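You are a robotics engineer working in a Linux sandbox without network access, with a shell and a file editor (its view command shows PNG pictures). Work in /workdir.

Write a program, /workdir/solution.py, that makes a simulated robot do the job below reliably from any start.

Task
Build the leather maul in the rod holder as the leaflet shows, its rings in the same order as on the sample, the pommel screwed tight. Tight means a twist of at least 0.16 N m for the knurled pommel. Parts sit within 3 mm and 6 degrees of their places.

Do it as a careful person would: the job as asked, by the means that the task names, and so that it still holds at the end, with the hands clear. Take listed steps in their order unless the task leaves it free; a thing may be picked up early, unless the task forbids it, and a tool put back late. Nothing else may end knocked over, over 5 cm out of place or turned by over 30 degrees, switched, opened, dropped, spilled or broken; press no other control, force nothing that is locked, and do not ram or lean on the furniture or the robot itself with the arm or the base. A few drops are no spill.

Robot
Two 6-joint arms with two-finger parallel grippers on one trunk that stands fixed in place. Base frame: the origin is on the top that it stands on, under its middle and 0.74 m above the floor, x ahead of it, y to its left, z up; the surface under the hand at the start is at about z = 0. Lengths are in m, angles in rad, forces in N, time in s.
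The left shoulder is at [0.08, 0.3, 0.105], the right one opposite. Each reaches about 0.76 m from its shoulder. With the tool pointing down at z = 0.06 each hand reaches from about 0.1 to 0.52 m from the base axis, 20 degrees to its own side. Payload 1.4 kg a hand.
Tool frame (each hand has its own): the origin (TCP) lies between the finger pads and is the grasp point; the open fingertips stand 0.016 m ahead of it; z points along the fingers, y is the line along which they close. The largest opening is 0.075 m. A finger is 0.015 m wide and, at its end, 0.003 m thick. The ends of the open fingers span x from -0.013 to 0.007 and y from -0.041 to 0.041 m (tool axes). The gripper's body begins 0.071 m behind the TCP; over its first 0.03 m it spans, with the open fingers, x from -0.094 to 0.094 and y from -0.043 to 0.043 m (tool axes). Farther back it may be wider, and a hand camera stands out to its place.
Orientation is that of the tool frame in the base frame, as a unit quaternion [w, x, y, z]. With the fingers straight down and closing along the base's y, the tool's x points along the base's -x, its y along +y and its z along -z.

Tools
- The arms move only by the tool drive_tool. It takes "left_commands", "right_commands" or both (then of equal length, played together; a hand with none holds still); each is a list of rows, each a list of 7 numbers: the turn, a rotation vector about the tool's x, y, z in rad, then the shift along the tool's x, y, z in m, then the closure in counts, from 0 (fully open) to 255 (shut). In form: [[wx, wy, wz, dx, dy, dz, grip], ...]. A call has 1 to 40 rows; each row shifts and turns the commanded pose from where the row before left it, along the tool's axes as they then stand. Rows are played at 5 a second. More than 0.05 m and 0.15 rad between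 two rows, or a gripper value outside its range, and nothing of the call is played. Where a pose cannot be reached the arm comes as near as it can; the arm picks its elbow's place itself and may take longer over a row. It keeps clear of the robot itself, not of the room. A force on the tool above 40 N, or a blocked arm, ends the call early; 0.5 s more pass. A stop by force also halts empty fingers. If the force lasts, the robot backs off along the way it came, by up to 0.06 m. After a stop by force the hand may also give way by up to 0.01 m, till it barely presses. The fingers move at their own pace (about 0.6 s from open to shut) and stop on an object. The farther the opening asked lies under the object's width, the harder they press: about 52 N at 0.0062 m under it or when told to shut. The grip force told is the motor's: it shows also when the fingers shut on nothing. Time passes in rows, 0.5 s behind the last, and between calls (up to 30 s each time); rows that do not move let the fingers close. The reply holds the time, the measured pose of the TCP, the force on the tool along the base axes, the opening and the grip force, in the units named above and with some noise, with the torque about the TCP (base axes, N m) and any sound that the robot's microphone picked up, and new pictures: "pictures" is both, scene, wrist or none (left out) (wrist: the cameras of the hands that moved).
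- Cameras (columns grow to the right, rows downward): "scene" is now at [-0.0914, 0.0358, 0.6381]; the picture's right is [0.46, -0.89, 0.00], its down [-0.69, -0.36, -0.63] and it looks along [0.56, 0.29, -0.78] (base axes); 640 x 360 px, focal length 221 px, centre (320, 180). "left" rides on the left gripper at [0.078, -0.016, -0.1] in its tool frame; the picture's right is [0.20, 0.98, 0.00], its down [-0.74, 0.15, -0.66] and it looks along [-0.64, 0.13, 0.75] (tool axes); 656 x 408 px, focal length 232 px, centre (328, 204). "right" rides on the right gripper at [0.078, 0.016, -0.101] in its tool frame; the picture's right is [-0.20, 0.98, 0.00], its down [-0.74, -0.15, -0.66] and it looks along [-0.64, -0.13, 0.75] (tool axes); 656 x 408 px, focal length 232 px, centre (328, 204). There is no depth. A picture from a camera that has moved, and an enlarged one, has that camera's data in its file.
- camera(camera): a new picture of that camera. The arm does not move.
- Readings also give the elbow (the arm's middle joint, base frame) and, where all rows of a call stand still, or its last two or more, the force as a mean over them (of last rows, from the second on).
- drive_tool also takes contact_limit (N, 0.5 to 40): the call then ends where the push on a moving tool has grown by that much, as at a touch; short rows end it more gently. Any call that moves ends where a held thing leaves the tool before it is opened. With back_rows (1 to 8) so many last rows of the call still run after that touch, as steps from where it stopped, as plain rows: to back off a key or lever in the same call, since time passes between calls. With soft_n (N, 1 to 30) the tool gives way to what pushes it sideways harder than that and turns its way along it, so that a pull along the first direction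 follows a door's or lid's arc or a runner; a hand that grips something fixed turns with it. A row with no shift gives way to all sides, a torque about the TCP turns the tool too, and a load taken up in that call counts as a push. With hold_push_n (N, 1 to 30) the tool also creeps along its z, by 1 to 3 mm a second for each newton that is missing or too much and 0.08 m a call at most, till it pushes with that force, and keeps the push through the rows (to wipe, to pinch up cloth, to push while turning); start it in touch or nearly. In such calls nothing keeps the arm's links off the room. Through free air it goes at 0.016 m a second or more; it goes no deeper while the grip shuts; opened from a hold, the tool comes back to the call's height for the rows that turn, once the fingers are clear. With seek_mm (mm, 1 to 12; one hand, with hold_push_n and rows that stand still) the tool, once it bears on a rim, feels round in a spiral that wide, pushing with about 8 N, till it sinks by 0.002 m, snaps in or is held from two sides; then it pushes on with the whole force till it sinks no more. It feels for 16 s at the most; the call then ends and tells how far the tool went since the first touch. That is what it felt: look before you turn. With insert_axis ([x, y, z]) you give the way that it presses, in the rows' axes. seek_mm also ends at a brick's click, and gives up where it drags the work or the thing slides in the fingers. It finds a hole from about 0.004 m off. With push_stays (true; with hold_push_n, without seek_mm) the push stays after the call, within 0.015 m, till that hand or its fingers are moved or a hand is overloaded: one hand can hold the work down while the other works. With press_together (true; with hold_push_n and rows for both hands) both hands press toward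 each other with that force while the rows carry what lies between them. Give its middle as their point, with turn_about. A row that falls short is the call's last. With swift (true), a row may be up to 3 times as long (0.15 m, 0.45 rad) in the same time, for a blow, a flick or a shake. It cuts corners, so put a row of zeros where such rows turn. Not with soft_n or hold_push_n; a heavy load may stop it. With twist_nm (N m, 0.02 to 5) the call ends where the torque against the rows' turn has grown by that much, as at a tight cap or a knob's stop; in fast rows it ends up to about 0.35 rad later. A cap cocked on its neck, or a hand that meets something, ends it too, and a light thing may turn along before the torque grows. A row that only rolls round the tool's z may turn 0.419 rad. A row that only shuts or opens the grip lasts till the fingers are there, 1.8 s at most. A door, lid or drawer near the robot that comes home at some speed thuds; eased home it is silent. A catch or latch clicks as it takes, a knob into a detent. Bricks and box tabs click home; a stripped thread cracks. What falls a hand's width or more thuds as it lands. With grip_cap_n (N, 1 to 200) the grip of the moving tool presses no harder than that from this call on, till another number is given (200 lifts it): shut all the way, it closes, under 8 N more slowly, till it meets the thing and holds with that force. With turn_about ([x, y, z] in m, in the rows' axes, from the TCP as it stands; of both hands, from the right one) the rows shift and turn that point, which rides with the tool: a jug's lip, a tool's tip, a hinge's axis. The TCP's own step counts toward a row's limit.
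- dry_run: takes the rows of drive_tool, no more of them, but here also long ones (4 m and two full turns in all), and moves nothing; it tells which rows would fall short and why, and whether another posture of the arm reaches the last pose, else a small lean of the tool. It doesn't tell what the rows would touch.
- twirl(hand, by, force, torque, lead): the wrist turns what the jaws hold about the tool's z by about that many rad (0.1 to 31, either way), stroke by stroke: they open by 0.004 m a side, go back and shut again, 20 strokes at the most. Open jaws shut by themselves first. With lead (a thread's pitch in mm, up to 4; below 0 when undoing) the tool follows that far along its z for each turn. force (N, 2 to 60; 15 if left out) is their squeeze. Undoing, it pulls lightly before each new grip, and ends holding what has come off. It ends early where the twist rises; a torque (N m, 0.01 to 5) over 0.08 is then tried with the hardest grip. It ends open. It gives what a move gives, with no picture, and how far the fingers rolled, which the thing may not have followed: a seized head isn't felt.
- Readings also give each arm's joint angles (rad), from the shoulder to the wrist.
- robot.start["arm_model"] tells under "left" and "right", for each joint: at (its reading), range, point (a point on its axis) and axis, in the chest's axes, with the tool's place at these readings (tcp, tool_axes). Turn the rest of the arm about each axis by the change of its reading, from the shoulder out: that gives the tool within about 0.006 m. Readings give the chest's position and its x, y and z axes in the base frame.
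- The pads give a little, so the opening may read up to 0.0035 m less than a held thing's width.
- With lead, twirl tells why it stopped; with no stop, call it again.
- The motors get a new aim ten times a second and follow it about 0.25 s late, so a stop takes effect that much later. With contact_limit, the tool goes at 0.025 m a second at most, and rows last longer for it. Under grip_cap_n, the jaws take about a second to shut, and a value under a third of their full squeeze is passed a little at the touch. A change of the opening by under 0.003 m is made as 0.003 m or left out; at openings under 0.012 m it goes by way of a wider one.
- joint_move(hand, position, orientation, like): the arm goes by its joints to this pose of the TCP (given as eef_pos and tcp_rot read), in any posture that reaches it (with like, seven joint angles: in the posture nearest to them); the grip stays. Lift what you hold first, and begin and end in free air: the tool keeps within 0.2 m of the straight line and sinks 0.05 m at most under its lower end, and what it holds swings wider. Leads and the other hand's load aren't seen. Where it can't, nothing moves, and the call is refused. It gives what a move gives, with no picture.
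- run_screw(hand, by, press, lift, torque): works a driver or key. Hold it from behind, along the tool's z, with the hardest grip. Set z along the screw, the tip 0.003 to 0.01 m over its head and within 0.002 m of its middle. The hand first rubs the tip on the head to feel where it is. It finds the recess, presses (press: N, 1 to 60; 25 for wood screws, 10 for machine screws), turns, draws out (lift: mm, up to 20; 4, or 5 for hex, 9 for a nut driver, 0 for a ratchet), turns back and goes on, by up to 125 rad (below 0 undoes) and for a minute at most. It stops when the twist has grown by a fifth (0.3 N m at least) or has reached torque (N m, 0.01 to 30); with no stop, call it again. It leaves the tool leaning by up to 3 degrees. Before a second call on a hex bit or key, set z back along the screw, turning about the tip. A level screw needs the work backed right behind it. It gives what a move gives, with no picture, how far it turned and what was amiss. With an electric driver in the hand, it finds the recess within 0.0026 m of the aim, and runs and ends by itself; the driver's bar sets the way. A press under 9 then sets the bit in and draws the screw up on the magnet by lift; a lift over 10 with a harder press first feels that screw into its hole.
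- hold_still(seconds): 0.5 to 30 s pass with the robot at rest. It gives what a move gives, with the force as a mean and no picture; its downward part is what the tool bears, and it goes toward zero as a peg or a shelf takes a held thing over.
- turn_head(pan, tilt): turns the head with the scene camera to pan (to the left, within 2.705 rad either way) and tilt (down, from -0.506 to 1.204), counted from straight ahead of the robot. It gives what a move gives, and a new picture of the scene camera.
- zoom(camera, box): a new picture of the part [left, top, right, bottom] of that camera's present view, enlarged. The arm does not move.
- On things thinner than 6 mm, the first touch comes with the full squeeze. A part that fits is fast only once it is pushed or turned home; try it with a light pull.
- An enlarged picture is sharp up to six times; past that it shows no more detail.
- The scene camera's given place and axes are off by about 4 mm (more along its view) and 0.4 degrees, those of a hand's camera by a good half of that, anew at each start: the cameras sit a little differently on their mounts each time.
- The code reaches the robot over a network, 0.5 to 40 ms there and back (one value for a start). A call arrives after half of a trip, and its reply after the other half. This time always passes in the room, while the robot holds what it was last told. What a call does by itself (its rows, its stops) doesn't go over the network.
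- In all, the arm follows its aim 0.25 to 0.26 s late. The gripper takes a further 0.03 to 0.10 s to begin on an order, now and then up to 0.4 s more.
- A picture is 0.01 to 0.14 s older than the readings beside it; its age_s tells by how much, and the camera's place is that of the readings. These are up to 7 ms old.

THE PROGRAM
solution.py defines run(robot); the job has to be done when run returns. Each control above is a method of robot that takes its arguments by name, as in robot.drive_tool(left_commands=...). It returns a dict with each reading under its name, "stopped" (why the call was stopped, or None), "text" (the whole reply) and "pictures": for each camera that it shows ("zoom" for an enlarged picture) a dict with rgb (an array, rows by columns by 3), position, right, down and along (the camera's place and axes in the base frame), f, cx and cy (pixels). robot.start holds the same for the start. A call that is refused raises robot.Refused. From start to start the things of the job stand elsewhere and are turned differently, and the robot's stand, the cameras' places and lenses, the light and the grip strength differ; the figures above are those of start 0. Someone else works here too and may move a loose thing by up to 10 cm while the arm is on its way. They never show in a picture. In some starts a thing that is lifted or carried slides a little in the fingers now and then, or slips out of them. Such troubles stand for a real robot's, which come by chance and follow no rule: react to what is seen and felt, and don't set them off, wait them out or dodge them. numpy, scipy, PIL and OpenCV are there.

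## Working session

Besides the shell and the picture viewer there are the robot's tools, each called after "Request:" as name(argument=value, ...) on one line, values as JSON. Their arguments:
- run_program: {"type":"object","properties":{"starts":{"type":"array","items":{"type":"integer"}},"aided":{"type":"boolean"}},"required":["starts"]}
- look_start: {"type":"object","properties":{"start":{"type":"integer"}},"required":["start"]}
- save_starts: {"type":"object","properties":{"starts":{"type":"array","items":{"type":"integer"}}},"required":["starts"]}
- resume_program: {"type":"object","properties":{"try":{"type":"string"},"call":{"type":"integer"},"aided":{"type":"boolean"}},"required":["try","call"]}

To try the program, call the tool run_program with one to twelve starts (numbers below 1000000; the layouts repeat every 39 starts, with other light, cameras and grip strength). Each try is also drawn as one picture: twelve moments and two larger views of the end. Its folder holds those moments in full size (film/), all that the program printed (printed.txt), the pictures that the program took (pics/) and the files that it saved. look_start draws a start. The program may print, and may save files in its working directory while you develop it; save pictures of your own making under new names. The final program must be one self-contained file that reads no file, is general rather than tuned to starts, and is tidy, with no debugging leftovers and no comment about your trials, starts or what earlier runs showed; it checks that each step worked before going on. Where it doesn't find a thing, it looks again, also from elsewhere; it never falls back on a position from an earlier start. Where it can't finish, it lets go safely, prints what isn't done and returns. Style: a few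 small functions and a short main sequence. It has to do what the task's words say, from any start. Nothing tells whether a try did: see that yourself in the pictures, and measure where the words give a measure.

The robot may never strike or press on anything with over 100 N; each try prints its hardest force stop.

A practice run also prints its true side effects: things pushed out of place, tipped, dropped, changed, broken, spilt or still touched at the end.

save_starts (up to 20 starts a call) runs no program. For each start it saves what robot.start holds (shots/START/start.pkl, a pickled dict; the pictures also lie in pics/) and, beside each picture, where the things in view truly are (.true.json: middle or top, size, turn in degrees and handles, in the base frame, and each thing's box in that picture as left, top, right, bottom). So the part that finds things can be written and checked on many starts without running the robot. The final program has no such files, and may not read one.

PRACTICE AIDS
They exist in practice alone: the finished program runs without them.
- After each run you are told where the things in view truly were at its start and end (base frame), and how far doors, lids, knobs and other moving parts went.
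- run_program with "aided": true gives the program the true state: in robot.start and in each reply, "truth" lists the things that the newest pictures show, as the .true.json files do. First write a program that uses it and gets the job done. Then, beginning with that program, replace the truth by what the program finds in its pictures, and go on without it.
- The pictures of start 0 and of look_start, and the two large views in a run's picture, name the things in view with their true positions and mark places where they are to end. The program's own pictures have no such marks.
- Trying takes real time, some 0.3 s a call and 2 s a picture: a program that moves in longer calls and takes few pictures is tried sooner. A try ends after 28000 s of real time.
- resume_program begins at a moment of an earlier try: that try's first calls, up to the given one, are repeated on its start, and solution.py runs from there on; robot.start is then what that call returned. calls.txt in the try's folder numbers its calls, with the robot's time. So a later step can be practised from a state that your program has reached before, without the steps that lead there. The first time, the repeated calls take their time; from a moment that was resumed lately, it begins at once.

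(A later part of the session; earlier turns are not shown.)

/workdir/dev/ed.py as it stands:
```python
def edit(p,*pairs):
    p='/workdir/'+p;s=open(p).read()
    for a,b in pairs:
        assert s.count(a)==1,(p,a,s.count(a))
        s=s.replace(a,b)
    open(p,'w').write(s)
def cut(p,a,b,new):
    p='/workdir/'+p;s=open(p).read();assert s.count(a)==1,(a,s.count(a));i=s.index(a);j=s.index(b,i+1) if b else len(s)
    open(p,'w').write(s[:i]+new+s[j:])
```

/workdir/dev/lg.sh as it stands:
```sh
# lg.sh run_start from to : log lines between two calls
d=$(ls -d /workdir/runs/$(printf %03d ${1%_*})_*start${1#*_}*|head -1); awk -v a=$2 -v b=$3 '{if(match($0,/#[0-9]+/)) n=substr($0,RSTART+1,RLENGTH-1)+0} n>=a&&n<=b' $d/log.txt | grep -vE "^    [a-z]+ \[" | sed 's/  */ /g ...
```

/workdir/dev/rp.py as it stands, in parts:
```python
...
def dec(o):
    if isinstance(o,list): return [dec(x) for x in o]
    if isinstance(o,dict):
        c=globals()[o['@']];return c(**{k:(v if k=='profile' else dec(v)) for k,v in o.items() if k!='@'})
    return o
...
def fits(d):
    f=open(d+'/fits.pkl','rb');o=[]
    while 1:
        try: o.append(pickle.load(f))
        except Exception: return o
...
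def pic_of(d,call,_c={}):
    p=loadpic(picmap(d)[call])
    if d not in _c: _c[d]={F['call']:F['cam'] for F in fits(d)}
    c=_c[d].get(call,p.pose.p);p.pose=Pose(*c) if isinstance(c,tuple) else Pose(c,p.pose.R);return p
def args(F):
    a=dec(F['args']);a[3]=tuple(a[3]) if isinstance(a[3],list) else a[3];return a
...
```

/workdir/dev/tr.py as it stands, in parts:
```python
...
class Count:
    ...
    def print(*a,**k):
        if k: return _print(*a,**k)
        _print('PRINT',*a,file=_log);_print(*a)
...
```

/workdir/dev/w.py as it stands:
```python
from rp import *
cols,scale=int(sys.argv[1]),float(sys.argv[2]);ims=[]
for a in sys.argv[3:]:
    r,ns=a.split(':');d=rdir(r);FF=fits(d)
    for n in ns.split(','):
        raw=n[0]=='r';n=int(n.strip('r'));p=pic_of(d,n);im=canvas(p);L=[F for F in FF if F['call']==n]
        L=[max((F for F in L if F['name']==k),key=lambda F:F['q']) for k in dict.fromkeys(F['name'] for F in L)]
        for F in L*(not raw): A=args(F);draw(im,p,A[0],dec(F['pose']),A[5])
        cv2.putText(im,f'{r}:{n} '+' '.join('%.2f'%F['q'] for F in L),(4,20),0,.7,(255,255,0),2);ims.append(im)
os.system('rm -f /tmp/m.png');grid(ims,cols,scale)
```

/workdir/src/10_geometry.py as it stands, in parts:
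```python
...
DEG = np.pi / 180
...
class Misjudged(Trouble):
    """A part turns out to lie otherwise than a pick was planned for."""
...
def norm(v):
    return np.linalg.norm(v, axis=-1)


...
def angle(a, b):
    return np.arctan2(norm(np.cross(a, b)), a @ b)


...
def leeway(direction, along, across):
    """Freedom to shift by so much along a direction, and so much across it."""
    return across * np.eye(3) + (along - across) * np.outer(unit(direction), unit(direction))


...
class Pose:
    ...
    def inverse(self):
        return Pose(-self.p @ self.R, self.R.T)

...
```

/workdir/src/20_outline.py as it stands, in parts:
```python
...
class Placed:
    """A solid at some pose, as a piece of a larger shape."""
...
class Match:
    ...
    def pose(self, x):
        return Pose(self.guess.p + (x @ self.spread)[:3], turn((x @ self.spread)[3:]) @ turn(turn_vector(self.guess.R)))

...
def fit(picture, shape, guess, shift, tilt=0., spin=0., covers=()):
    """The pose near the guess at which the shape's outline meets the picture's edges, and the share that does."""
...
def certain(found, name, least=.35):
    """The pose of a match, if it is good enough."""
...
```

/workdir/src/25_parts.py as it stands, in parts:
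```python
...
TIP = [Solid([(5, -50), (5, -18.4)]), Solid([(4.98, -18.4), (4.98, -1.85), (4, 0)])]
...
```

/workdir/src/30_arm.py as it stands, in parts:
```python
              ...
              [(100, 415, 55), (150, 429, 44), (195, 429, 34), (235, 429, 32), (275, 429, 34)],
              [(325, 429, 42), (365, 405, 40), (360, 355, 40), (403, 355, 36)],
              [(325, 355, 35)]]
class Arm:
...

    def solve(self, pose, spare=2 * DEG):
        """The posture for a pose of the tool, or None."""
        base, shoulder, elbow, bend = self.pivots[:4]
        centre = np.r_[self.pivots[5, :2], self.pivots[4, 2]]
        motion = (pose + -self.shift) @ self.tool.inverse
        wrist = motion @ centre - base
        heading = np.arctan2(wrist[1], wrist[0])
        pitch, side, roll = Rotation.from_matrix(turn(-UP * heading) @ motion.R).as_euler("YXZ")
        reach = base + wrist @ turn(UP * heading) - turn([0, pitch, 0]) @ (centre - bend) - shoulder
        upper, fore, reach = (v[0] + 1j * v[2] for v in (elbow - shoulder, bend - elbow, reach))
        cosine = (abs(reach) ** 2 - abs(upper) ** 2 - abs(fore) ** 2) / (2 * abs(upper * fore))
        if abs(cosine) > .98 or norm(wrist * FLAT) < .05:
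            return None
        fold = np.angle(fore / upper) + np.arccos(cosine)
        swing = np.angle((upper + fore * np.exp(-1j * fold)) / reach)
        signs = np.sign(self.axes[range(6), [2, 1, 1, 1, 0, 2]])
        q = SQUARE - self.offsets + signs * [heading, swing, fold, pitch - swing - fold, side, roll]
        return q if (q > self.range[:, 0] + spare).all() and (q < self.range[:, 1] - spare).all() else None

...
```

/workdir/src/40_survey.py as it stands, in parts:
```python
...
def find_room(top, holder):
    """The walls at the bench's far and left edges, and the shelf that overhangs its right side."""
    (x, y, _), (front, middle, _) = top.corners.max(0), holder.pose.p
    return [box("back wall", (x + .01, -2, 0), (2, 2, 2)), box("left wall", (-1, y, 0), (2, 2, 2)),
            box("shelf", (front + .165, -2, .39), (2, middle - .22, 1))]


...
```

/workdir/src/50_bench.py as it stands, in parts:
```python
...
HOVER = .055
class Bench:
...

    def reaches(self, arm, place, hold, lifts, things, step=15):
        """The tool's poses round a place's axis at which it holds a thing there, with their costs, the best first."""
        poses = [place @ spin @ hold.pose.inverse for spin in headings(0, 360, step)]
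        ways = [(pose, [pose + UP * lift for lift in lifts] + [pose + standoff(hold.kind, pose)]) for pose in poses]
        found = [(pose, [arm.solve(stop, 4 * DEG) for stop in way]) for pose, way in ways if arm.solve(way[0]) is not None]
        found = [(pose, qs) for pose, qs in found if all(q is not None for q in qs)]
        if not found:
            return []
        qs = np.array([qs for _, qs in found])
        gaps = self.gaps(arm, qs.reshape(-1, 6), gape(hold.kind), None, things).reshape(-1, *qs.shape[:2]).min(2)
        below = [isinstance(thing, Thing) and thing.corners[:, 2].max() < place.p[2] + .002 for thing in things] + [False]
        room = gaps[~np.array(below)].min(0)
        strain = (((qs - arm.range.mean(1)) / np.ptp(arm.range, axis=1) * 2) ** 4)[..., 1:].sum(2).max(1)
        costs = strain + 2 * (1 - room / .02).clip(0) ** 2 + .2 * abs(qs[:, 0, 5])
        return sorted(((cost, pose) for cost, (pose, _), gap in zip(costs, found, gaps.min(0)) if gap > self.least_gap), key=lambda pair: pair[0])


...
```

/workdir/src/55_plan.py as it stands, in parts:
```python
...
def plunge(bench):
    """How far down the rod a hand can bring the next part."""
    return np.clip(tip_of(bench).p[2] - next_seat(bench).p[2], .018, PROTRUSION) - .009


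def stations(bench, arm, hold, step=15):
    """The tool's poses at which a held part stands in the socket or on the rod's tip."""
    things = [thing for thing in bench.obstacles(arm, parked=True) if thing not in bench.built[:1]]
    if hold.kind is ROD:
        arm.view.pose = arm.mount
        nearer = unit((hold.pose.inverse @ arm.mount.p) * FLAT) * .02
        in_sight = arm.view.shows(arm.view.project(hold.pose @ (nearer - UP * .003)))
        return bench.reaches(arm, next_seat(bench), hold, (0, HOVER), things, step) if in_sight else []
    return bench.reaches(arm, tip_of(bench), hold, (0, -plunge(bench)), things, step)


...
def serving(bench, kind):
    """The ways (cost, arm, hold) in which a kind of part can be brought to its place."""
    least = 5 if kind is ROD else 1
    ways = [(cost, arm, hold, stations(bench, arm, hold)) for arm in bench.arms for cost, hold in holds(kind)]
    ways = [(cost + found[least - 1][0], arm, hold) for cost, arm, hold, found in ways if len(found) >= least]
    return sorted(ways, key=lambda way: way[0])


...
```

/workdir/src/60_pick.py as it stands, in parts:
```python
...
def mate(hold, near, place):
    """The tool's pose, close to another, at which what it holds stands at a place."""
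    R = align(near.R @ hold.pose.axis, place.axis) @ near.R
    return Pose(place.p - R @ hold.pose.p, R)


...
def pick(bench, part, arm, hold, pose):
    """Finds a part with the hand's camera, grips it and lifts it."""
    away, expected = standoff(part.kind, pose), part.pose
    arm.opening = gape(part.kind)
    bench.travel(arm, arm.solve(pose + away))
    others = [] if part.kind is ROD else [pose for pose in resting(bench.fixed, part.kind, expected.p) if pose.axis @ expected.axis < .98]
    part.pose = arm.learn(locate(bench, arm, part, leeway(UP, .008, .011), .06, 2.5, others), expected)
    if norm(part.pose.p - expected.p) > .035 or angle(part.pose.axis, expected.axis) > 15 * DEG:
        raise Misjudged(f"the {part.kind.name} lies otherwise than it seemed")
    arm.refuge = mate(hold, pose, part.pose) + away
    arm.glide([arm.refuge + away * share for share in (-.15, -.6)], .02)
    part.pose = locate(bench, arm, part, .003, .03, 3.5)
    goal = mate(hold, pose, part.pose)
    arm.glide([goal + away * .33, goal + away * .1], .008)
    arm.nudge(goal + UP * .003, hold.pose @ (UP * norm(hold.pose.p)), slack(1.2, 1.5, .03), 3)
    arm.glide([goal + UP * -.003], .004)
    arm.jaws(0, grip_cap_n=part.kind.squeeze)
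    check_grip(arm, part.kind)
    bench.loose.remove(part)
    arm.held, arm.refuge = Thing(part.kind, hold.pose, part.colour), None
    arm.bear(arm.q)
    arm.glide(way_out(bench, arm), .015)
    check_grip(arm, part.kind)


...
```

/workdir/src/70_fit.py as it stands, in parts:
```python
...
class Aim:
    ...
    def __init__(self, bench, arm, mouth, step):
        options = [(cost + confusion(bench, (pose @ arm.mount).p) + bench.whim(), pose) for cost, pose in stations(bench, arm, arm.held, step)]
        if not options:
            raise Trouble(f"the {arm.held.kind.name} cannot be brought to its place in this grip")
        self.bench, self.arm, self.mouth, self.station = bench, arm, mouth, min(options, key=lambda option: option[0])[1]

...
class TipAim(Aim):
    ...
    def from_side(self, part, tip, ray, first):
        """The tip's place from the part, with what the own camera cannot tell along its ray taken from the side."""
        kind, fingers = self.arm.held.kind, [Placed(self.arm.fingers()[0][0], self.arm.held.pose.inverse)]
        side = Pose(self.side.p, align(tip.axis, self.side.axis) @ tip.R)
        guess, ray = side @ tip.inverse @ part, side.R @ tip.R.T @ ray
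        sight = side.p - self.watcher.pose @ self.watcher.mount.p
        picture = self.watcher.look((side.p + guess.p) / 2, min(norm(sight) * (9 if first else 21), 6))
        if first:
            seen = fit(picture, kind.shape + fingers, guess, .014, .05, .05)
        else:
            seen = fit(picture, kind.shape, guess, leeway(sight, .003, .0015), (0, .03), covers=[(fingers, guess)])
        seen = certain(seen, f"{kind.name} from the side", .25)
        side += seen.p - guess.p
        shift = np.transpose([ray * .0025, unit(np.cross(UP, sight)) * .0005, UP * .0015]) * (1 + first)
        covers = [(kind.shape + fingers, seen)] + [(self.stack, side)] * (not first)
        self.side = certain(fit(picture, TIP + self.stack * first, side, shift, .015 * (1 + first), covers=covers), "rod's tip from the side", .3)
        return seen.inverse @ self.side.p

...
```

View /tmp/m.png

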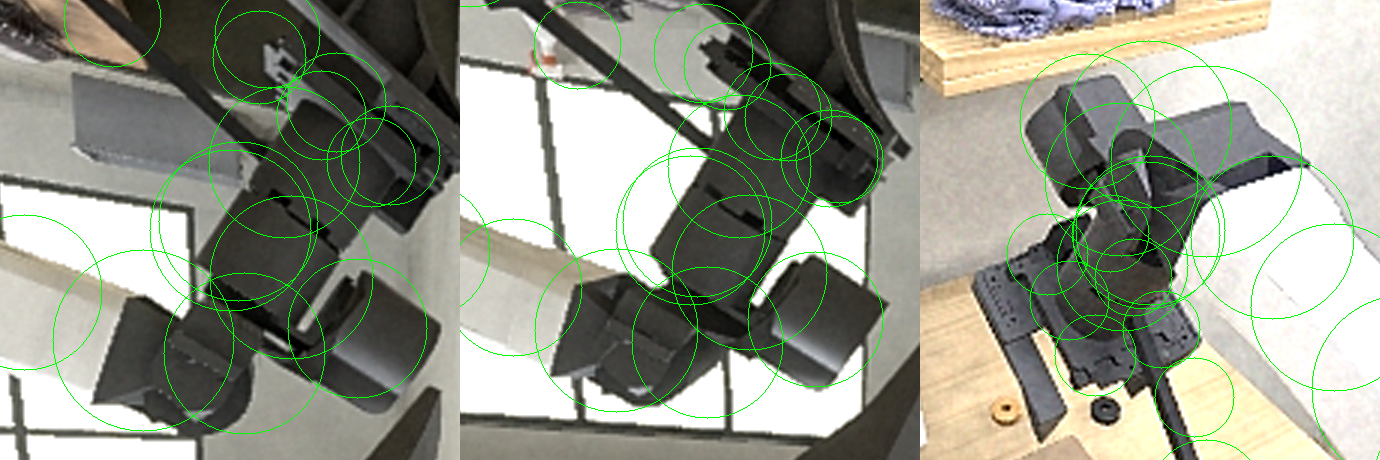

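```bash
cd /workdir/dev && python - <<'EOF'
from ed import *
edit('src/30_arm.py',('(403, 355, 36)','(405, 357, 40)'))
edit('src/40_survey.py',('front + .165','front + .155'))
EOF
cd ..; sh dev/lg.sh 41_206 648 662 150 | grep -E "STEP|PICK|learn|TROUBLE|travel|look #"; echo; sh dev/lg.sh 41_221 600 625 150 | grep -E "STEP|PICK|learn|TROUBLE|travel|look #|push"; echo; sh dev/lg.sh 41_226 825 850 150| grep -E "STEP|PICK|learn|TROUBLE|travel|look #"; echo;  sh dev/lg.sh 41_225 690 730 250| grep -E "STEP|PICK|learn|TROUBLE|travel|NOTE" | cut -c1-170 | head -30
```

```text
 learn #648 right miss [10.83 -5.28 6.94] 1.8 -> [3.01 -1.6 3.19] [-0.4 0.7 0.1 2.8 0.2 -3.1] [-0. -6.]
 travel #657 right [297.61 92.42 302.] [4.34 -5.69 5.13]
 look #659 miss [-10.48 5.75 28.89] held [6.32 -0.85 19.37]
TROUBLE #659 a pose is out of reach
TROUBLE #659 a pose is out of reach
 travel #661 right [413.97 -310.64 75.06] [0.24 3.82 0.08]

 push #600 0.00885881690046162
STEP 16 leather ring black #604 sim 771 real 1095
 PICK left [480.8 -193.63 -0.] lean 45 heading -45 [5.71 0. 19.54]
 travel #605 right [327.07 -262.4 572.77] [2.15 0.51 1.87]
 travel #606 left [469.71 -186.53 72.48] [4.15 -0.21 0.37]
 learn #607 left miss [-4.52 6.72 -2.82] 0.8 -> [-4.11 6.3 -2.1] [0.2 0.4 0.4 1.7 -0.8 -1.1] [7. 7.]
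TROUBLE #615 a pose is out of reach
 travel #617 left [291.74 565.04 68.39] [1.53 0.77 3.17]
 travel #624 left [331.56 259.74 568.52] [0.71 0.57 4.4]

 look #825 miss [-0.92 -0.35 2.49] held [1.72 0.08 15.93]
 look #830 miss [-0.36 0.08 2.98] held [1.61 0.26 16.09]
STEP 18 pommel None #837 sim 1024 real 1360
 travel #839 left [342.39 265.38 575.01] [0.74 0.66 -2.63]
 travel #840 right [317.81 -254.92 588.96] [5.13 -0.22 -6.21]
 PICK left [253.28 -155.67 5.72] lean 15 heading -88 [6.41 0. 20.24]
 travel #842 left [249.68 -156.65 85.11] [5.56 0.44 -3.26]
 learn #843 left miss [-2.4 4.72 2.17] 13.2 -> [-2.4 4.72 2.17] [-0.3 0.7 0.5 2.1 -0.5 2.9] [15. 10.]
TROUBLE #843 a pose is out of reach
TROUBLE #843 a pose is out of reach
 travel #844 left [341.36 265.16 576.61] [1.77 0.88 -4.24]

 NOTE #690 dry_run ["right hand would fall short: row 8 9 10 11 12 (row 8: the arm would meet the robot's body; short by 0.007 m and 0.035 rad; no clear posture reaches t
 NOTE #691 dry_run ["right hand would fall short: row 8 9 10 11 12 (row 8: the arm would meet the robot's body; short by 0.011 m and 0.07 rad; no clear posture reaches th
 NOTE #692 dry_run ["right hand would fall short: row 8 9 10 11 12 (row 8: the arm would meet the robot's body; short by 0.007 m and 0.035 rad; no clear posture reaches t
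 NOTE #693 dry_run ["right hand would fall short: row 11 (row 11: the arm would meet the robot's body; short by 0.015 m and 0.035 rad; another posture of the arm reaches 
 NOTE #694 dry_run ["right hand would fall short: row 8 9 10 11 12 (row 8: the arm would meet the robot's body; short by 0.009 m and 0.07 rad; no clear posture reaches th
 NOTE #695 dry_run ["right hand would fall short: row 11 (row 11: the arm would meet the robot's body; short by 0.003 m and 0.017 rad; another posture of the arm reaches 
 NOTE #696 dry_run ["right hand would fall short: row 10 11 (row 10: the arm would meet the robot's body; short by 0.006 m and 0.017 rad; another posture of the arm reach
 NOTE #697 dry_run ["right hand would fall short: row 9 10 11 12 (row 9: the arm would meet the robot's body; short by 0.024 m and 0.017 rad; no clear posture reaches the
 NOTE #698 dry_run ["right hand would fall short: row 11 (row 11: the arm would meet the robot's body; short by 0.003 m and 0.017 rad; another posture of the arm reaches 
 NOTE #699 dry_run ["right hand would fall short: row 10 11 (row 10: the arm would meet the robot's body; short by 0.003 m and 0.017 rad; another posture of the arm reach
 NOTE #700 dry_run ["right hand would fall short: row 11 (row 11: the arm would meet the robot's body; short by 0.017 m and 0.052 rad; another posture of the arm reaches 
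 NOTE #701 dry_run ["right hand would fall short: row 11 (row 11: the arm would meet the robot's body; short by 0.009 m and 0.017 rad; another posture of the arm reaches 
 NOTE #702 dry_run ["right hand would fall short: row 9 10 11 12 (row 9: the arm would meet the robot's body; short by 0.038 m and 0.017 rad; no clear posture reaches the
TROUBLE #702 the leather ring is out of reach
STEP 16 leather ring black #712 sim 779 real 1038
 travel #713 right [201.11 -443.06 278.18] [0.06 1.72 1.81]
 NOTE #719 dry_run ["right hand would fall short: row 7 8 9 10 11 12 (row 7: the arm would meet the robot's body; short by 0.003 m and 0.017 rad; no clear posture reaches
 travel #720 right [301.18 -256.43 598.11] [3.53 -0.61 -0.23]
 NOTE #721 dry_run ["right hand would fall short: row 8 9 10 11 12 (row 8: the arm would meet the robot's body; short by 0.028 m and 0.122 rad; no clear posture reaches t
 NOTE #722 dry_run ["right hand would fall short: row 8 9 10 11 12 (row 8: the arm would meet the robot's body; short by 0.008 m and 0.035 rad; no clear posture reaches t
 NOTE #723 dry_run ["right hand would fall short: row 8 9 10 11 12 (row 8: the arm would meet the robot's body; short by 0.007 m and 0.035 rad; no clear posture reaches t
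 NOTE #724 dry_run ["right hand would fall short: row 10 11 12 (row 10: the arm would meet the robot's body; short by 0.011 m and 0.035 rad; no clear posture reaches the 
 NOTE #725 dry_run ["right hand would fall short: row 8 9 10 11 12 (row 8: the arm would meet the robot's body; short by 0.02 m and 0.087 rad; no clear posture reaches th
 NOTE #726 dry_run ["right hand would fall short: row 8 9 10 11 12 (row 8: the arm would meet the robot's body; short by 0.011 m and 0.052 rad; no clear posture reaches t
 NOTE #727 dry_run ["right hand would fall short: row 8 9 10 11 12 (row 8: the arm would meet the robot's body; short by 0.015 m and 0.07 rad; no clear posture reaches th
 NOTE #728 dry_run ["right hand would fall short: row 8 9 10 11 12 (row 8: the arm would meet the robot's body; short by 0.014 m and 0.052 rad; no clear posture reaches t
 NOTE #729 dry_run ["right hand would fall short: row 8 9 10 11 12 (row 8: the arm would meet the robot's body; short by 0.026 m and 0.105 rad; no clear posture reaches t
 NOTE #730 dry_run ["right hand would fall short: row 8 9 10 11 12 (row 8: the arm would meet the robot's body; short by 0.013 m and 0.052 rad; no clear posture reaches t
```

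```bash
cd /workdir && sh dev/lg.sh 41_206 644 662 130 | grep -vE "glide|nudge|jaws"; echo; sh dev/lg.sh 41_221 607 618 130 | grep -vE "glide|nudge|jaws"; echo; sh dev/lg.sh 41_226 837 850 130; grep -A1 "survey #" runs/041_start226/log.txt | tail -1 | tr ';' '\n' | grep pommel;  sh dev/lg.sh 41_225 686 800 130 | grep -vE "NOTE|glide|nudge|jaws" | head -24; grep -c "NOTE.*dry_run" runs/041_start225/log.txt
```

```text
 NOTE #644 dry_run ['left hand would fall short: row 5 6 7 8 9 10 11 12 (row 5: the arm would meet the other arm; short by 0.068 m
 NOTE #645 dry_run ['left hand would fall short: row 5 6 7 8 9 10 11 12 (row 5: the arm would meet the other arm; short by 0.063 m
 NOTE #646 dry_run ['left hand would fall short: row 4 5 6 7 8 9 10 11 12 (row 4: the arm would meet the other arm; short by 0.008
 PICK right [333.06 -299.81 -0.] lean 45 heading 60 [3.59 0. 17.41]
 travel #647 right [328.93 -309.27 66.51] [-0.77 0.94 3.34]
 fit #648 r best_match ring q0.78 d [-10.83 5.28 -6.94] tilt 1.8
 learn #648 right miss [10.83 -5.28 6.94] 1.8 -> [3.01 -1.6 3.19] [-0.4 0.7 0.1 2.8 0.2 -3.1] [-0. -6.]
 fit #650 r best_match ring q0.72 d [-0.24 0.84 -0.] tilt 0.1
 travel #657 right [297.61 92.42 302.] [4.34 -5.69 5.13]
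 fit #658 r see_held ring q0.82 d [0.36 -1.02 -3.3] tilt 0.3
 fit #658 r look tip q0.71 d [9. 0.66 -3.69] tilt 0.6
 fit #659 l from_side ring q0.51 d [5.24 2.52 -7.69] tilt 2.4
 fit #659 l from_side tip q0.63 d [-3.84 -4.54 6.18] tilt 0.9
 look #659 miss [-10.48 5.75 28.89] held [6.32 -0.85 19.37]
TROUBLE #659 a pose is out of reach
TROUBLE #659 a pose is out of reach
PRINT Setback: a pose is out of reach.
 fit #660 r see_held ring q0.81 d [0.29 -1.13 -2.04] tilt 0.5
 travel #661 right [413.97 -310.64 75.06] [0.24 3.82 0.08]
 fit #662 r see_held ring q0.76 d [-1.35 0.79 4.11] tilt 0.7

 fit #607 l best_match ring q0.76 d [4.52 -6.72 2.82] tilt 0.8
 learn #607 left miss [-4.52 6.72 -2.82] 0.8 -> [-4.11 6.3 -2.1] [0.2 0.4 0.4 1.7 -0.8 -1.1] [7. 7.]
 fit #609 l best_match ring q0.70 d [-0.97 0.46 1.14] tilt 0.1
TROUBLE #615 a pose is out of reach
PRINT Setback: a pose is out of reach.
 fit #616 l see_held ring q0.79 d [-1.22 1.55 1.23] tilt 0.3
 travel #617 left [291.74 565.04 68.39] [1.53 0.77 3.17]
 fit #618 l see_held ring q0.81 d [0.64 0.12 0.1] tilt 0.1

 fit #837 s landed washer q0.63 d [0.58 -1.11 0.62] tilt 0.0
 landed #837 True
STEP 18 pommel None #837 sim 1024 real 1360
 NOTE #838 dry_run ['left hand would fall short: row 5 6 7 8 9 10 11 12 (row 5: the arm would meet the other arm; short by 0.004 m
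 travel #839 left [342.39 265.38 575.01] [0.74 0.66 -2.63]
 travel #840 right [317.81 -254.92 588.96] [5.13 -0.22 -6.21]
 NOTE #841 dry_run ['every row is in reach']
 PICK left [253.28 -155.67 5.72] lean 15 heading -88 [6.41 0. 20.24]
 travel #842 left [249.68 -156.65 85.11] [5.56 0.44 -3.26]
 fit #843 l best_match pommel q0.73 d [2.4 -4.72 -2.17] tilt 13.2
 fit #843 l best_match pommel q0.70 d [2.56 -4.87 -5.29] tilt 21.4
 fit #843 l best_match pommel q0.73 d [2.53 -4.7 -3.54] tilt 6.3
 learn #843 left miss [-2.4 4.72 2.17] 13.2 -> [-2.4 4.72 2.17] [-0.3 0.7 0.5 2.1 -0.5 2.9] [15. 10.]
TROUBLE #843 a pose is out of reach
PRINT Setback: a pose is out of reach.
TROUBLE #843 a pose is out of reach
PRINT Setback: a pose is out of reach.
 travel #844 left [341.36 265.16 576.61] [1.77 0.88 -4.24]
PRINT Not done: 18 of 19 parts are in place and the pommel is not tight.
END #844 sim 1046 real 1376
 pommel [ 253 -156    6] 0.71 tilt30
TROUBLE #702 the leather ring is out of reach
PRINT Setback: the leather ring is out of reach.
 fit #703 s landed ring q0.72 d [-0.19 -0.53 -8.34] tilt 0.0
 landed #703 False
 survey #712 ['black' 'red' 'black' 'brown' 'tan' 'tan' 'brown' 'black' 'red' 'black'] 
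STEP 16 leather ring black #712 sim 779 real 1038
 travel #713 right [201.11 -443.06 278.18] [0.06 1.72 1.81]
 travel #720 right [301.18 -256.43 598.11] [3.53 -0.61 -0.23]
 PICK right [145.33 -378.62 0.] lean 28 heading 105 [-1.73 0. 16.94]
 travel #753 right [145.76 -382.24 70.79] [1.19 -2.6 -0.02]
 fit #754 r best_match ring q0.81 d [-1.48 -1.33 0.62] tilt 2.5
 learn #754 right miss [1.48 1.33 -0.62] 2.5 -> [0.11 1.06 -0.69] [0.4 0.7 -0.9 -2.6 0.6 -1.8] [-10. 0.]
 fit #756 r best_match ring q0.84 d [-0.27 -1.26 -0.43] tilt 1.1
 fit #762 r see_held ring q0.77 d [-0.48 -0.38 -2.32] tilt 1.2
 travel #763 right [292.54 -572.94 70.77] [2. -0.38 2.27]
 fit #764 r see_held ring q0.76 d [-0.23 0.22 -0.19] tilt 0.9
 press #767 [293.05 -572.5 17.06]
 PICK right [300. -570. 0.] lean 40 heading -15 [3.47 0. 17.29]
 travel #770 right [292.92 -566.76 68.93] [-1.11 -1.08 1.54]
 fit #771 r best_match ring q0.78 d [-0.6 -1.28 -0.43] tilt 0.5
 learn #771 right miss [0.6 1.28 0.43] 0.5 -> [0.51 1.11 0.4] [0.4 0.7 -0.9 -2.6 0.6 -1.8] [-10. 0.]
 fit #773 r best_match ring q0.69 d [0.32 0.09 -0.37] tilt 0.1
 travel #779 right [307.15 -146.03 304.99] [1.75 -0.73 -0.2]
 travel #780 left [298.87 58.38 315.26] [0.9 0.86 4.74]
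139
```

```bash
cd /workdir/dev && sed -i 's/who=(who.f_back if who.f_code.co_name\[0\]==.<. else who).f_code.co_name/who=(who.f_back if who.f_code.co_name[0]=="<" else who);who=(who.f_back if who.f_code.co_name=="best_match" else who).f_code.co_name/' tr.py; cd ..; for n in 212:715:735 221:688:706; do IFS=: read s a b <<< "$n"; sh dev/lg.sh 41_$s $a $b 130 | grep -E "PICK|fit #|TROUBLE" | head -12; echo; done; cd dev; python w.py 3 .7 41_226:843 41_212:723 41_221:694
```

```text
 fit #716 l see_held washer q0.77 d [0.24 -0.45 -0.09] tilt 0.0
 fit #720 s landed washer q0.68 d [-0.26 0.68 -0.17] tilt 0.0
 PICK left [328.94 -36.38 7.] lean 23 heading 8 [6.04 0. 20.35]
 fit #723 l best_match pommel q0.86 d [6.54 4.27 -2.46] tilt 17.0
 fit #723 l best_match pommel q0.86 d [6.65 4.32 -4.5] tilt 0.1
TROUBLE #723 the pommel lies otherwise than it seemed
 PICK left [335.59 -32.05 4.5] lean 40 heading -45 [6.04 0. 20.35]
 fit #725 l best_match pommel q0.72 d [-0.7 -5.96 0.41] tilt 1.6
 fit #727 l best_match pommel q0.69 d [-1.7 -0.3 1.47] tilt 0.8

 fit #689 s landed washer q0.70 d [0.44 -1.1 -1.98] tilt 0.0
 PICK right [294.11 -233.88 7.] lean 19 heading 47 [5.66 0. 20.42]
 fit #694 r best_match pommel q0.42 d [0.62 -11.58 -8.99] tilt 8.0
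 fit #694 r best_match pommel q0.78 d [-4.85 -8.76 -4.99] tilt 0.8
TROUBLE #694 the pommel lies otherwise than it seemed
```

View /tmp/m.png

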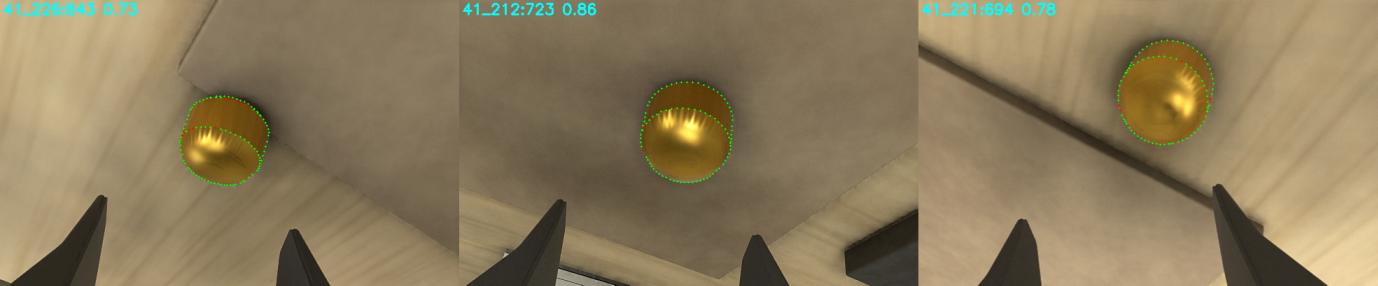

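```bash
cd /workdir && sh dev/lg.sh 41_226 280 400 150 | grep -vE "NOTE|glide|nudge|jaws|travel" | head -30; grep -A1 "survey #" runs/041_start226/log.txt | tr ';' '\n' | grep collar; sh dev/lg.sh 41_217 762 790 130 | grep -vE "NOTE|glide|nudge|jaws"|head -30; cd dev; python w.py 3 .7 41_217:773,774,776 41_226:r288
```

```text
 PICK left [135.62 416.11 -0.] lean 0 heading 0 [-3.5 0. 16.]
 fit #286 l best_match collar q0.80 d [0.42 -4.65 -0.19] tilt 0.1
 learn #286 left miss [-0.42 4.65 0.19] 0.1 -> [-0.38 3.72 0.19] [-0.1 0.6 0.5 1.7 -0.3 3.6] [12. 8.]
 fit #288 l best_match collar q0.02 d [-0.78 0.07 0.35] tilt 0.3
TROUBLE #288 the brass collar is not where it was
PRINT Setback: the brass collar is not where it was.
 fit #291 s landed collar q0.21 d [-2.87 5.47 -6.15] tilt 0.0
 landed #291 False
 survey #300 ['black' 'red' 'black' 'brown' 'tan' 'tan' 'brown' 'black' 'red' 'black'] 
STEP 6 brass collar None #300 sim 428 real 567
TROUBLE #310 the brass collar is out of reach
PRINT Setback: the brass collar is out of reach.
 fit #311 s landed collar q0.22 d [-2.87 5.45 -6.16] tilt 0.0
 landed #311 False
 survey #320 ['black' 'red' 'black' 'brown' 'tan' 'tan' 'brown' 'black' 'red' 'black'] 
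STEP 6 brass collar None #320 sim 448 real 594
TROUBLE #335 the brass collar is out of reach
PRINT Setback: the brass collar is out of reach.
 fit #336 s landed collar q0.22 d [-2.89 5.49 -6.27] tilt 0.0
 landed #336 False
 survey #345 ['black' 'red' 'black' 'brown' 'tan' 'tan' 'brown' 'black' 'red' 'black'] 
STEP 6 brass collar None #345 sim 466 real 621
 PICK left [155.14 332.37 0.] lean 28 heading -120 [-2.67 0. 18.7]
 fit #372 l best_match collar q0.73 d [-6.01 -1.41 -0.89] tilt 1.5
 learn #372 left miss [6.01 1.41 0.89] 1.5 -> [4.49 1.64 0.47] [-0.3 0.6 0.4 1.8 -0.7 3.1] [13. 9.]
 fit #374 l best_match collar q0.82 d [-0.55 -0.17 -0.14] tilt 0.5
 fit #381 l see_held collar q0.91 d [-0.06 0.34 -0.73] tilt 0.4
 fit #383 l see_held collar q0.82 d [0.02 -0.03 -0.13] tilt 0.2
 press #388 [329.03 49.55 26.1]
 PICK left [330. 60. 9.] lean 40 heading -30 [3.47 0. 17.29]
 fit #763 r best_match washer q0.64 d [1.19 -1.87 0.17] tilt 0.2
 travel #771 right [302.08 -48.3 302.81] [1.97 2.85 -0.9]
 travel #772 left [219.82 81. 313.2] [-1.89 0. 6.8]
 fit #773 r see_held washer q0.77 d [0.58 -0.01 0.5] tilt 0.1
 fit #773 r look tip q0.74 d [1.92 2.24 -2.24] tilt 1.4
 fit #774 l from_side washer q0.39 d [29.89 26.08 32.33] tilt 12.9
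 fit #774 l from_side tip q0.29 d [11.06 8.61 -7.96] tilt 1.3
TROUBLE #774 the rod's tip from the side cannot be made out
 fit #775 r see_held washer q0.75 d [0.32 0.23 -0.15] tilt 0.2
 fit #775 r look tip q0.74 d [1.95 2.25 -2.26] tilt 1.4
 fit #776 l from_side washer q0.32 d [-1.42 9.03 -65.61] tilt 3.0
 fit #776 l from_side tip q0.00 d [0. 0. 0.] tilt 0.0
TROUBLE #776 the rod's tip from the side cannot be made out
PRINT Setback: the rod's tip from the side cannot be made out.
 fit #777 r see_held washer q0.78 d [-0.56 -0.42 0.43] tilt 0.2
 travel #778 right [289.48 -565.28 61.23] [5.64 0.53 5.94]
 fit #779 r see_held washer q0.79 d [-0.86 0.15 -0.47] tilt 0.3
 press #782 [300.72 -569.35 17.27]
 travel #785 left [319.1 258.95 572.5] [-1.15 -1.36 5.38]
 travel #786 right [319.3 -251.53 571.57] [3.71 -1.75 2.53]
 fit #787 s landed washer q0.39 d [-0.02 -0.22 -1.85] tilt 0.0
 landed #787 False
```

View /tmp/m.png

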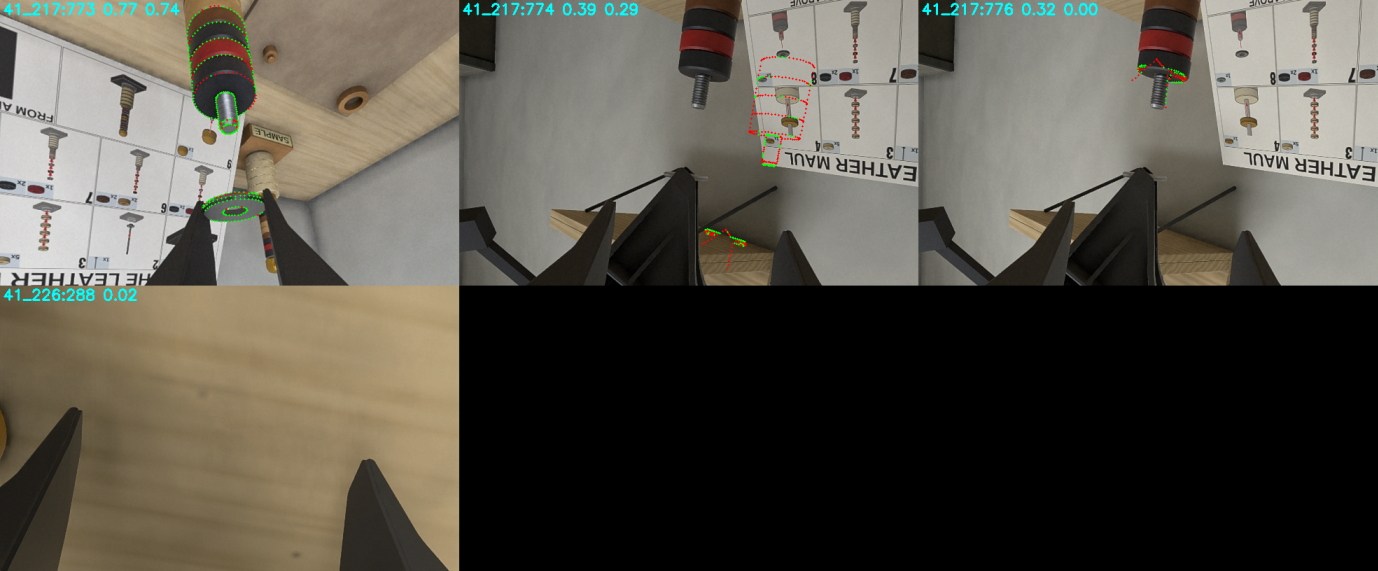

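```bash
cd /workdir/dev && cat > /tmp/t7.py <<'EOF'
import sys;sys.path.insert(0,'/workdir/dev')
from rp import *
import time
rows=[]
for d in sorted(glob.glob('/workdir/runs/041_*'))[int(sys.argv[1])::2]:
    FF=fits(d)
    for i,F in enumerate(FF):
        if F['who']=='from_side' and F['name']!='tip' and F['args'][2]==.014 if np.ndim(F['args'][2])==0 else False:
            part,tip=dec(FF[i-2]['pose']),dec(FF[i-1]['pose']);A=args(F);T=args(FF[i-1])[0]
            try: p=pic_of(d,F['call'])
            except KeyError: continue
            G=FF[i+1] if i+1<len(FF) and FF[i+1]['call']==F['call'] else None
            rel=part.inverse@tip
            g,q0=fit(p,A[0]+[Placed(s,rel) for s in T],A[1],.014,.04,.04)
            seen,q1=fit(p,A[0],g,.003,.02,.02)
            side=g@rel
            sight=side.p-p.pose.p
            s2,q2=fit(p,T,side,leeway(sight,.002,.003),.02,covers=[(A[0],seen)])
            old=(dec(F['pose']).inverse@dec(G['pose']).p) if G else np.zeros(3)
            new=seen.inverse@s2.p
            rows.append((q0,q1,q2,F['q'],G['q'] if G else 0,norm(new-old)*1e3,norm(new-rel.p)*1e3,norm(old-rel.p)*1e3))
            if rows[-1][5]>4 or min(q1,q2)<.35: print(d[-3:],F['call'],F['name'],np.array(rows[-1]))
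R=np.array(rows);print(len(R));print(np.percentile(R,[0,10,50,90,100],axis=0))
EOF
python /tmp/t7.py 0 > /tmp/o0 2>&1 & python /tmp/t7.py 1 > /tmp/o1 2>&1; wait; cat /tmp/o0 /tmp/o1
```

```text
206 192 disc [0.62 0.67 0.68 0.71 0.62 8.16 8.59 2.9 ]
206 429 ring [0.53 0.53 0.69 0.56 0.65 6.74 5.68 4.01]
206 498 ring [0.59 0.58 0.66 0.57 0.61 4.21 3.02 2.16]
206 562 ring [0.6  0.53 0.65 0.58 0.58 4.51 2.84 1.94]
206 659 ring [ 0.52  0.44  0.72  0.51  0.63  5.46 10.93  6.9 ]
206 694 ring [0.59 0.67 0.66 0.55 0.62 5.77 5.87 1.31]
206 815 ring [0.57 0.49 0.68 0.59 0.61 6.84 4.35 6.04]
206 885 pommel [0.51 0.41 0.58 0.55 0.45 9.12 1.57 8.42]
212 100 disc [0.55 0.67 0.62 0.69 0.59 4.8  5.18 2.18]
212 130 disc [0.54 0.73 0.63 0.73 0.58 4.66 5.3  2.48]
212 290 ring [0.51 0.53 0.61 0.54 0.61 4.16 4.05 1.98]
212 319 ring [0.51 0.52 0.59 0.56 0.62 4.69 2.61 2.85]
212 367 ring [0.49 0.42 0.62 0.53 0.6  4.56 5.03 1.69]
212 430 ring [0.54 0.48 0.64 0.55 0.62 6.82 3.23 4.77]
212 490 ring [0.53 0.5  0.63 0.57 0.57 5.93 4.64 3.98]
217 198 disc [ 0.51  0.56  0.69  0.6   0.48 13.64 10.25  7.69]
217 271 collar [0.55 0.58 0.65 0.53 0.67 4.48 4.72 0.57]
217 672 ring [0.47 0.47 0.63 0.5  0.56 4.27 8.69 5.08]
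217 734 ring [0.57 0.49 0.69 0.58 0.42 5.55 3.27 7.11]
217 774 washer [ 0.55  0.44  0.65  0.39  0.29 18.04  8.57 12.75]
217 776 washer [0.57 0.4  0.68 0.32 0.   6.63 6.07 2.32]
225 101 disc [0.55 0.57 0.72 0.67 0.58 5.98 4.78 5.45]
225 169 disc [0.5  0.6  0.7  0.6  0.62 8.41 7.35 4.02]
225 230 disc [0.51 0.57 0.7  0.61 0.64 5.08 4.76 4.15]
225 312 collar [0.57 0.59 0.68 0.59 0.7  4.15 1.98 3.96]
225 494 ring [0.54 0.52 0.67 0.54 0.69 4.45 3.64 4.72]
225 815 washer [0.47 0.53 0.61 0.54 0.56 6.38 9.37 8.24]
225 850 pommel [0.55 0.61 0.57 0.67 0.55 4.57 2.66 4.46]
75
[[ 0.46  0.4   0.53  0.32  0.    0.21  0.48  0.48]
 [ 0.5   0.48  0.59  0.52  0.55  1.08  0.98  1.16]
 [ 0.56  0.55  0.65  0.59  0.62  2.95  2.74  2.35]
 [ 0.61  0.69  0.71  0.69  0.7   6.69  6.03  5.42]
 [ 0.66  0.75  0.75  0.75  0.71 18.04 10.93 12.75]]
210 106 disc [0.5  0.7  0.67 0.72 0.59 8.33 8.65 4.21]
210 166 disc [0.6  0.77 0.66 0.78 0.59 6.54 7.27 2.97]
210 218 disc [0.48 0.54 0.64 0.58 0.57 7.   9.08 5.3 ]
210 258 disc [ 0.42  0.63  0.66  0.63  0.58 10.06  9.9   4.29]
210 292 collar [0.46 0.55 0.66 0.6  0.57 4.62 5.12 3.51]
210 392 ring [0.57 0.47 0.61 0.51 0.58 5.43 2.15 4.53]
210 494 ring [0.5  0.5  0.7  0.72 0.64 6.31 6.12 3.73]
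210 523 ring [0.48 0.56 0.66 0.57 0.6  5.93 4.31 3.99]
210 639 ring [0.52 0.63 0.66 0.48 0.56 4.12 4.87 3.08]
210 670 ring [0.54 0.59 0.69 0.5  0.61 7.25 5.58 4.17]
210 700 washer [0.6  0.48 0.67 0.47 0.5  4.28 1.41 4.8 ]
210 753 pommel [0.53 0.65 0.58 0.66 0.6  4.47 5.53 2.55]
213 86 disc [0.57 0.62 0.7  0.64 0.63 9.57 9.6  3.74]
213 113 disc [0.6  0.75 0.66 0.76 0.6  4.25 5.06 2.5 ]
213 144 disc [0.53 0.62 0.69 0.66 0.66 6.98 7.38 3.91]
213 176 disc [0.51 0.59 0.69 0.64 0.61 8.29 8.43 4.04]
213 217 disc [0.5  0.67 0.7  0.67 0.66 5.57 6.04 2.92]
213 376 ring [0.53 0.54 0.75 0.58 0.68 4.1  3.24 2.39]
213 429 ring [0.57 0.58 0.7  0.58 0.67 6.42 3.52 6.05]
213 584 ring [0.61 0.69 0.68 0.53 0.63 4.93 5.65 1.4 ]
213 639 ring [0.56 0.58 0.66 0.57 0.63 7.42 5.02 5.3 ]
213 671 ring [0.62 0.66 0.7  0.53 0.61 6.71 5.15 2.  ]
213 707 washer [0.6  0.52 0.64 0.6  0.59 6.4  1.58 5.42]
213 743 pommel [0.52 0.34 0.63 0.66 0.58 5.51 4.54 7.17]
221 125 disc [ 0.57  0.63  0.73  0.68  0.62 10.31 10.19  3.73]
221 155 disc [0.57 0.66 0.65 0.75 0.58 5.59 5.93 3.25]
221 238 disc [0.57 0.67 0.64 0.68 0.61 7.34 6.76 3.26]
221 272 disc [0.57 0.77 0.68 0.79 0.63 5.35 5.79 3.42]
221 337 ring [0.52 0.52 0.72 0.54 0.66 7.19 5.2  2.6 ]
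221 502 ring [0.58 0.71 0.69 0.73 0.64 6.35 5.44 2.3 ]
221 559 ring [0.55 0.47 0.69 0.68 0.65 6.01 5.23 3.51]
221 676 washer [0.63 0.53 0.68 0.54 0.56 4.79 2.13 4.82]
226 130 disc [0.61 0.61 0.6  0.73 0.59 5.12 5.28 2.97]
226 190 disc [0.53 0.68 0.59 0.69 0.6  4.14 5.35 3.46]
226 638 ring [0.56 0.68 0.6  0.53 0.54 5.09 2.32 5.84]
226 759 ring [0.55 0.43 0.68 0.53 0.62 6.69 5.34 3.76]
226 810 washer [0.57 0.45 0.61 0.45 0.51 7.27 4.23 5.1 ]
71
[[ 0.41  0.34  0.57  0.45  0.5   0.17  0.49  0.54]
 [ 0.49  0.48  0.6   0.49  0.57  1.6   1.48  1.34]
 [ 0.54  0.58  0.66  0.58  0.62  4.12  3.78  2.97]
 [ 0.61  0.68  0.7   0.72  0.66  7.27  7.27  5.1 ]
 [ 0.65  0.77  0.79  0.79  0.7  10.31 10.19  7.17]]
```

```bash
cd /workdir/dev && cat > /tmp/e1.py <<'EOF'
import sys;sys.path.insert(0,'/workdir/dev')
from ed import *
edit('src/70_fit.py',
('''            seen = fit(picture, kind.shape + fingers, guess, .014, .05, .05)
''','''            rod = [Placed(solid, part.inverse @ tip) for solid in TIP + self.stack]
            rough = certain(fit(picture, kind.shape + fingers + rod, guess, .014, .04, .04), "rod from the side", .3)
            seen = fit(picture, kind.shape + fingers, rough, leeway(sight, .008, .003), .04, .04)
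'''),
('in stations(bench, arm, arm.held, step)]','in stations(bench, arm, arm.held, 3 * DEG, step)]'))
edit('src/55_plan.py',
('def stations(bench, arm, hold, step=15):','def stations(bench, arm, hold, spare, step=15):'),
('(0, HOVER), things, step) if','(0, HOVER), things, step, spare) if'),
('(0, -plunge(bench)), things, step)','(0, -plunge(bench)), things, step, spare)'),
('stations(bench, arm, hold)) for arm','stations(bench, arm, hold, 7 * DEG)) for arm'))
edit('src/50_bench.py',
('things, step=15):','things, step=15, spare=4 * DEG):'),('arm.solve(stop, 4 * DEG)','arm.solve(stop, spare)'))
edit('src/30_arm.py',
('''    def solve(self, pose, spare=2 * DEG):
        """The posture for a pose of the tool, or None."""''','''    def solve(self, pose, spare=DEG):
        """The posture for a pose of the tool, with so much to spare in the joints and some in its reach, or None."""'''),
('if abs(cosine) > .98 or norm','if abs(upper) + abs(fore) - abs(reach) < .002 + .13 * spare or cosine < -.98 or norm'),
('np.arccos(cosine)\n        swing','np.arccos(min(cosine, .99))\n        swing'))
edit('src/60_pick.py',
('''    if norm(part.pose.p - expected.p) > .035 or angle(part.pose.axis, expected.axis) > 15 * DEG:
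        raise Misjudged(f"the {part.kind.name} lies otherwise than it seemed")
    arm.refuge = mate(hold, pose, part.pose) + away
''','''    above = mate(hold, pose, part.pose) + away
    if norm(part.pose.p - expected.p) > .035 or angle(part.pose.axis, expected.axis) > 12 * DEG or arm.solve(above, 0) is None:
        raise Misjudged(f"the {part.kind.name} lies otherwise than it seemed")
    arm.refuge = above
'''))
EOF
python /tmp/e1.py; cat f1.py; cat all.sh
```

```text
from u2 import *
import time
for n in map(int,sys.argv[1:]):
    t0=time.time();b=bench_of(n);o=[];W=set()
    for kind in PARTS:
        ways=serving(b,kind);s=kind.name[-3:]+':'
        if not ways: o.append(s+'NOSERVE');continue
        L=[p for p in b.loose if p.kind is kind]
        while L:
            O=next(allowed_picks(b,L if kind is not RING else L[:1],ways),None)
            if O:
                part,a,h,_=O;s+=a.hand[0]
                if kind is not ROD and (len(L)==1 or a.hand[0] not in s[4:-1]):
                    a.pose=min(stations(b,a,h),key=lambda t:t[0]+confusion(b,(t[1]@a.mount).p))[1]+UP*.04;a.q=a.solve(a.pose);w=b.other(a);q=watch_posture(b,w)
                    if q is None: s+='!'
                    else: e=(w.forward(q)@w.mount).p;d=tip_of(b).p-e;W.add('%s%d/%d'%(w.hand[0],round(angle(d*FLAT,a.pose.axis*FLAT)/DEG,-1),round(norm(d)*100/5)*5))
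                    a.q=PARKED.copy()
            else:
                part=L[0];P=list(picks(b,[part],[(c,a,h) for a in b.arms for c,h in holds(kind)]))
                ok=any(set_down(b,part,a,h,ways) for c,a,h,p in P[:12])
                s+=P[0][1].hand[0].upper() if ok else '(%s %s %d)'%('noplace' if P else 'nopick',part.pose.p,angle(part.pose.axis,UP)/DEG)
            b.loose.remove(part);L.remove(part)
            if kind is not POMMEL: b.built.append(Thing(kind,next_seat(b)))
        if not b.built: b.built.append(Thing(ROD,next_seat(b)))
        if any(c in s[4:] for c in 'LR(!'): o.append(s)
    b.built=b.built[:1]
    for k in[DISC]*5+[COLLAR]+[RING]*10+[WASHER,POMMEL]: b.add(k)
    a,h,P=longest_stroke(b);o.append('T%s %d@%d'%(a.hand[0],angle(P[0].axis*FLAT,P[2].axis*FLAT)/DEG+.5,angle(P[0].axis,-UP)/DEG+.5))
    print(n,*o,*sorted(W),'%.0fs'%(time.time()-t0),flush=True)
export OMP_NUM_THREADS=1; (python $1 $(seq 0 19) > /tmp/a.txt 2>&1 &  python $1 $(seq 20 38) > /tmp/b.txt 2>&1; wait); cat /tmp/a.txt /tmp/b.txt | tr -s ' ' | tr -d ',' | sed 's/\b0\././g'
```

```bash
cd /workdir/dev && sed -i 's/min(stations(b,a,h),/min(stations(b,a,h,3*DEG),/; s/,\*sorted(W),/,"h%d,%d"%tuple((b.holder.pose.p[:2]*100).round()),*NW,/; s/o=\[\];W=set()/o=[];W=set();NW=[]/; s/        if not ways: o.append/        NW.append("%d/%d"%tuple(sum(w[1] is a for w in ways) for a in b.arms))\n        if not ways: o.append/' f1.py && time sh all.sh f1.py
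```

```text
sed: -e expression #1, char 219: unknown option to 's'
```

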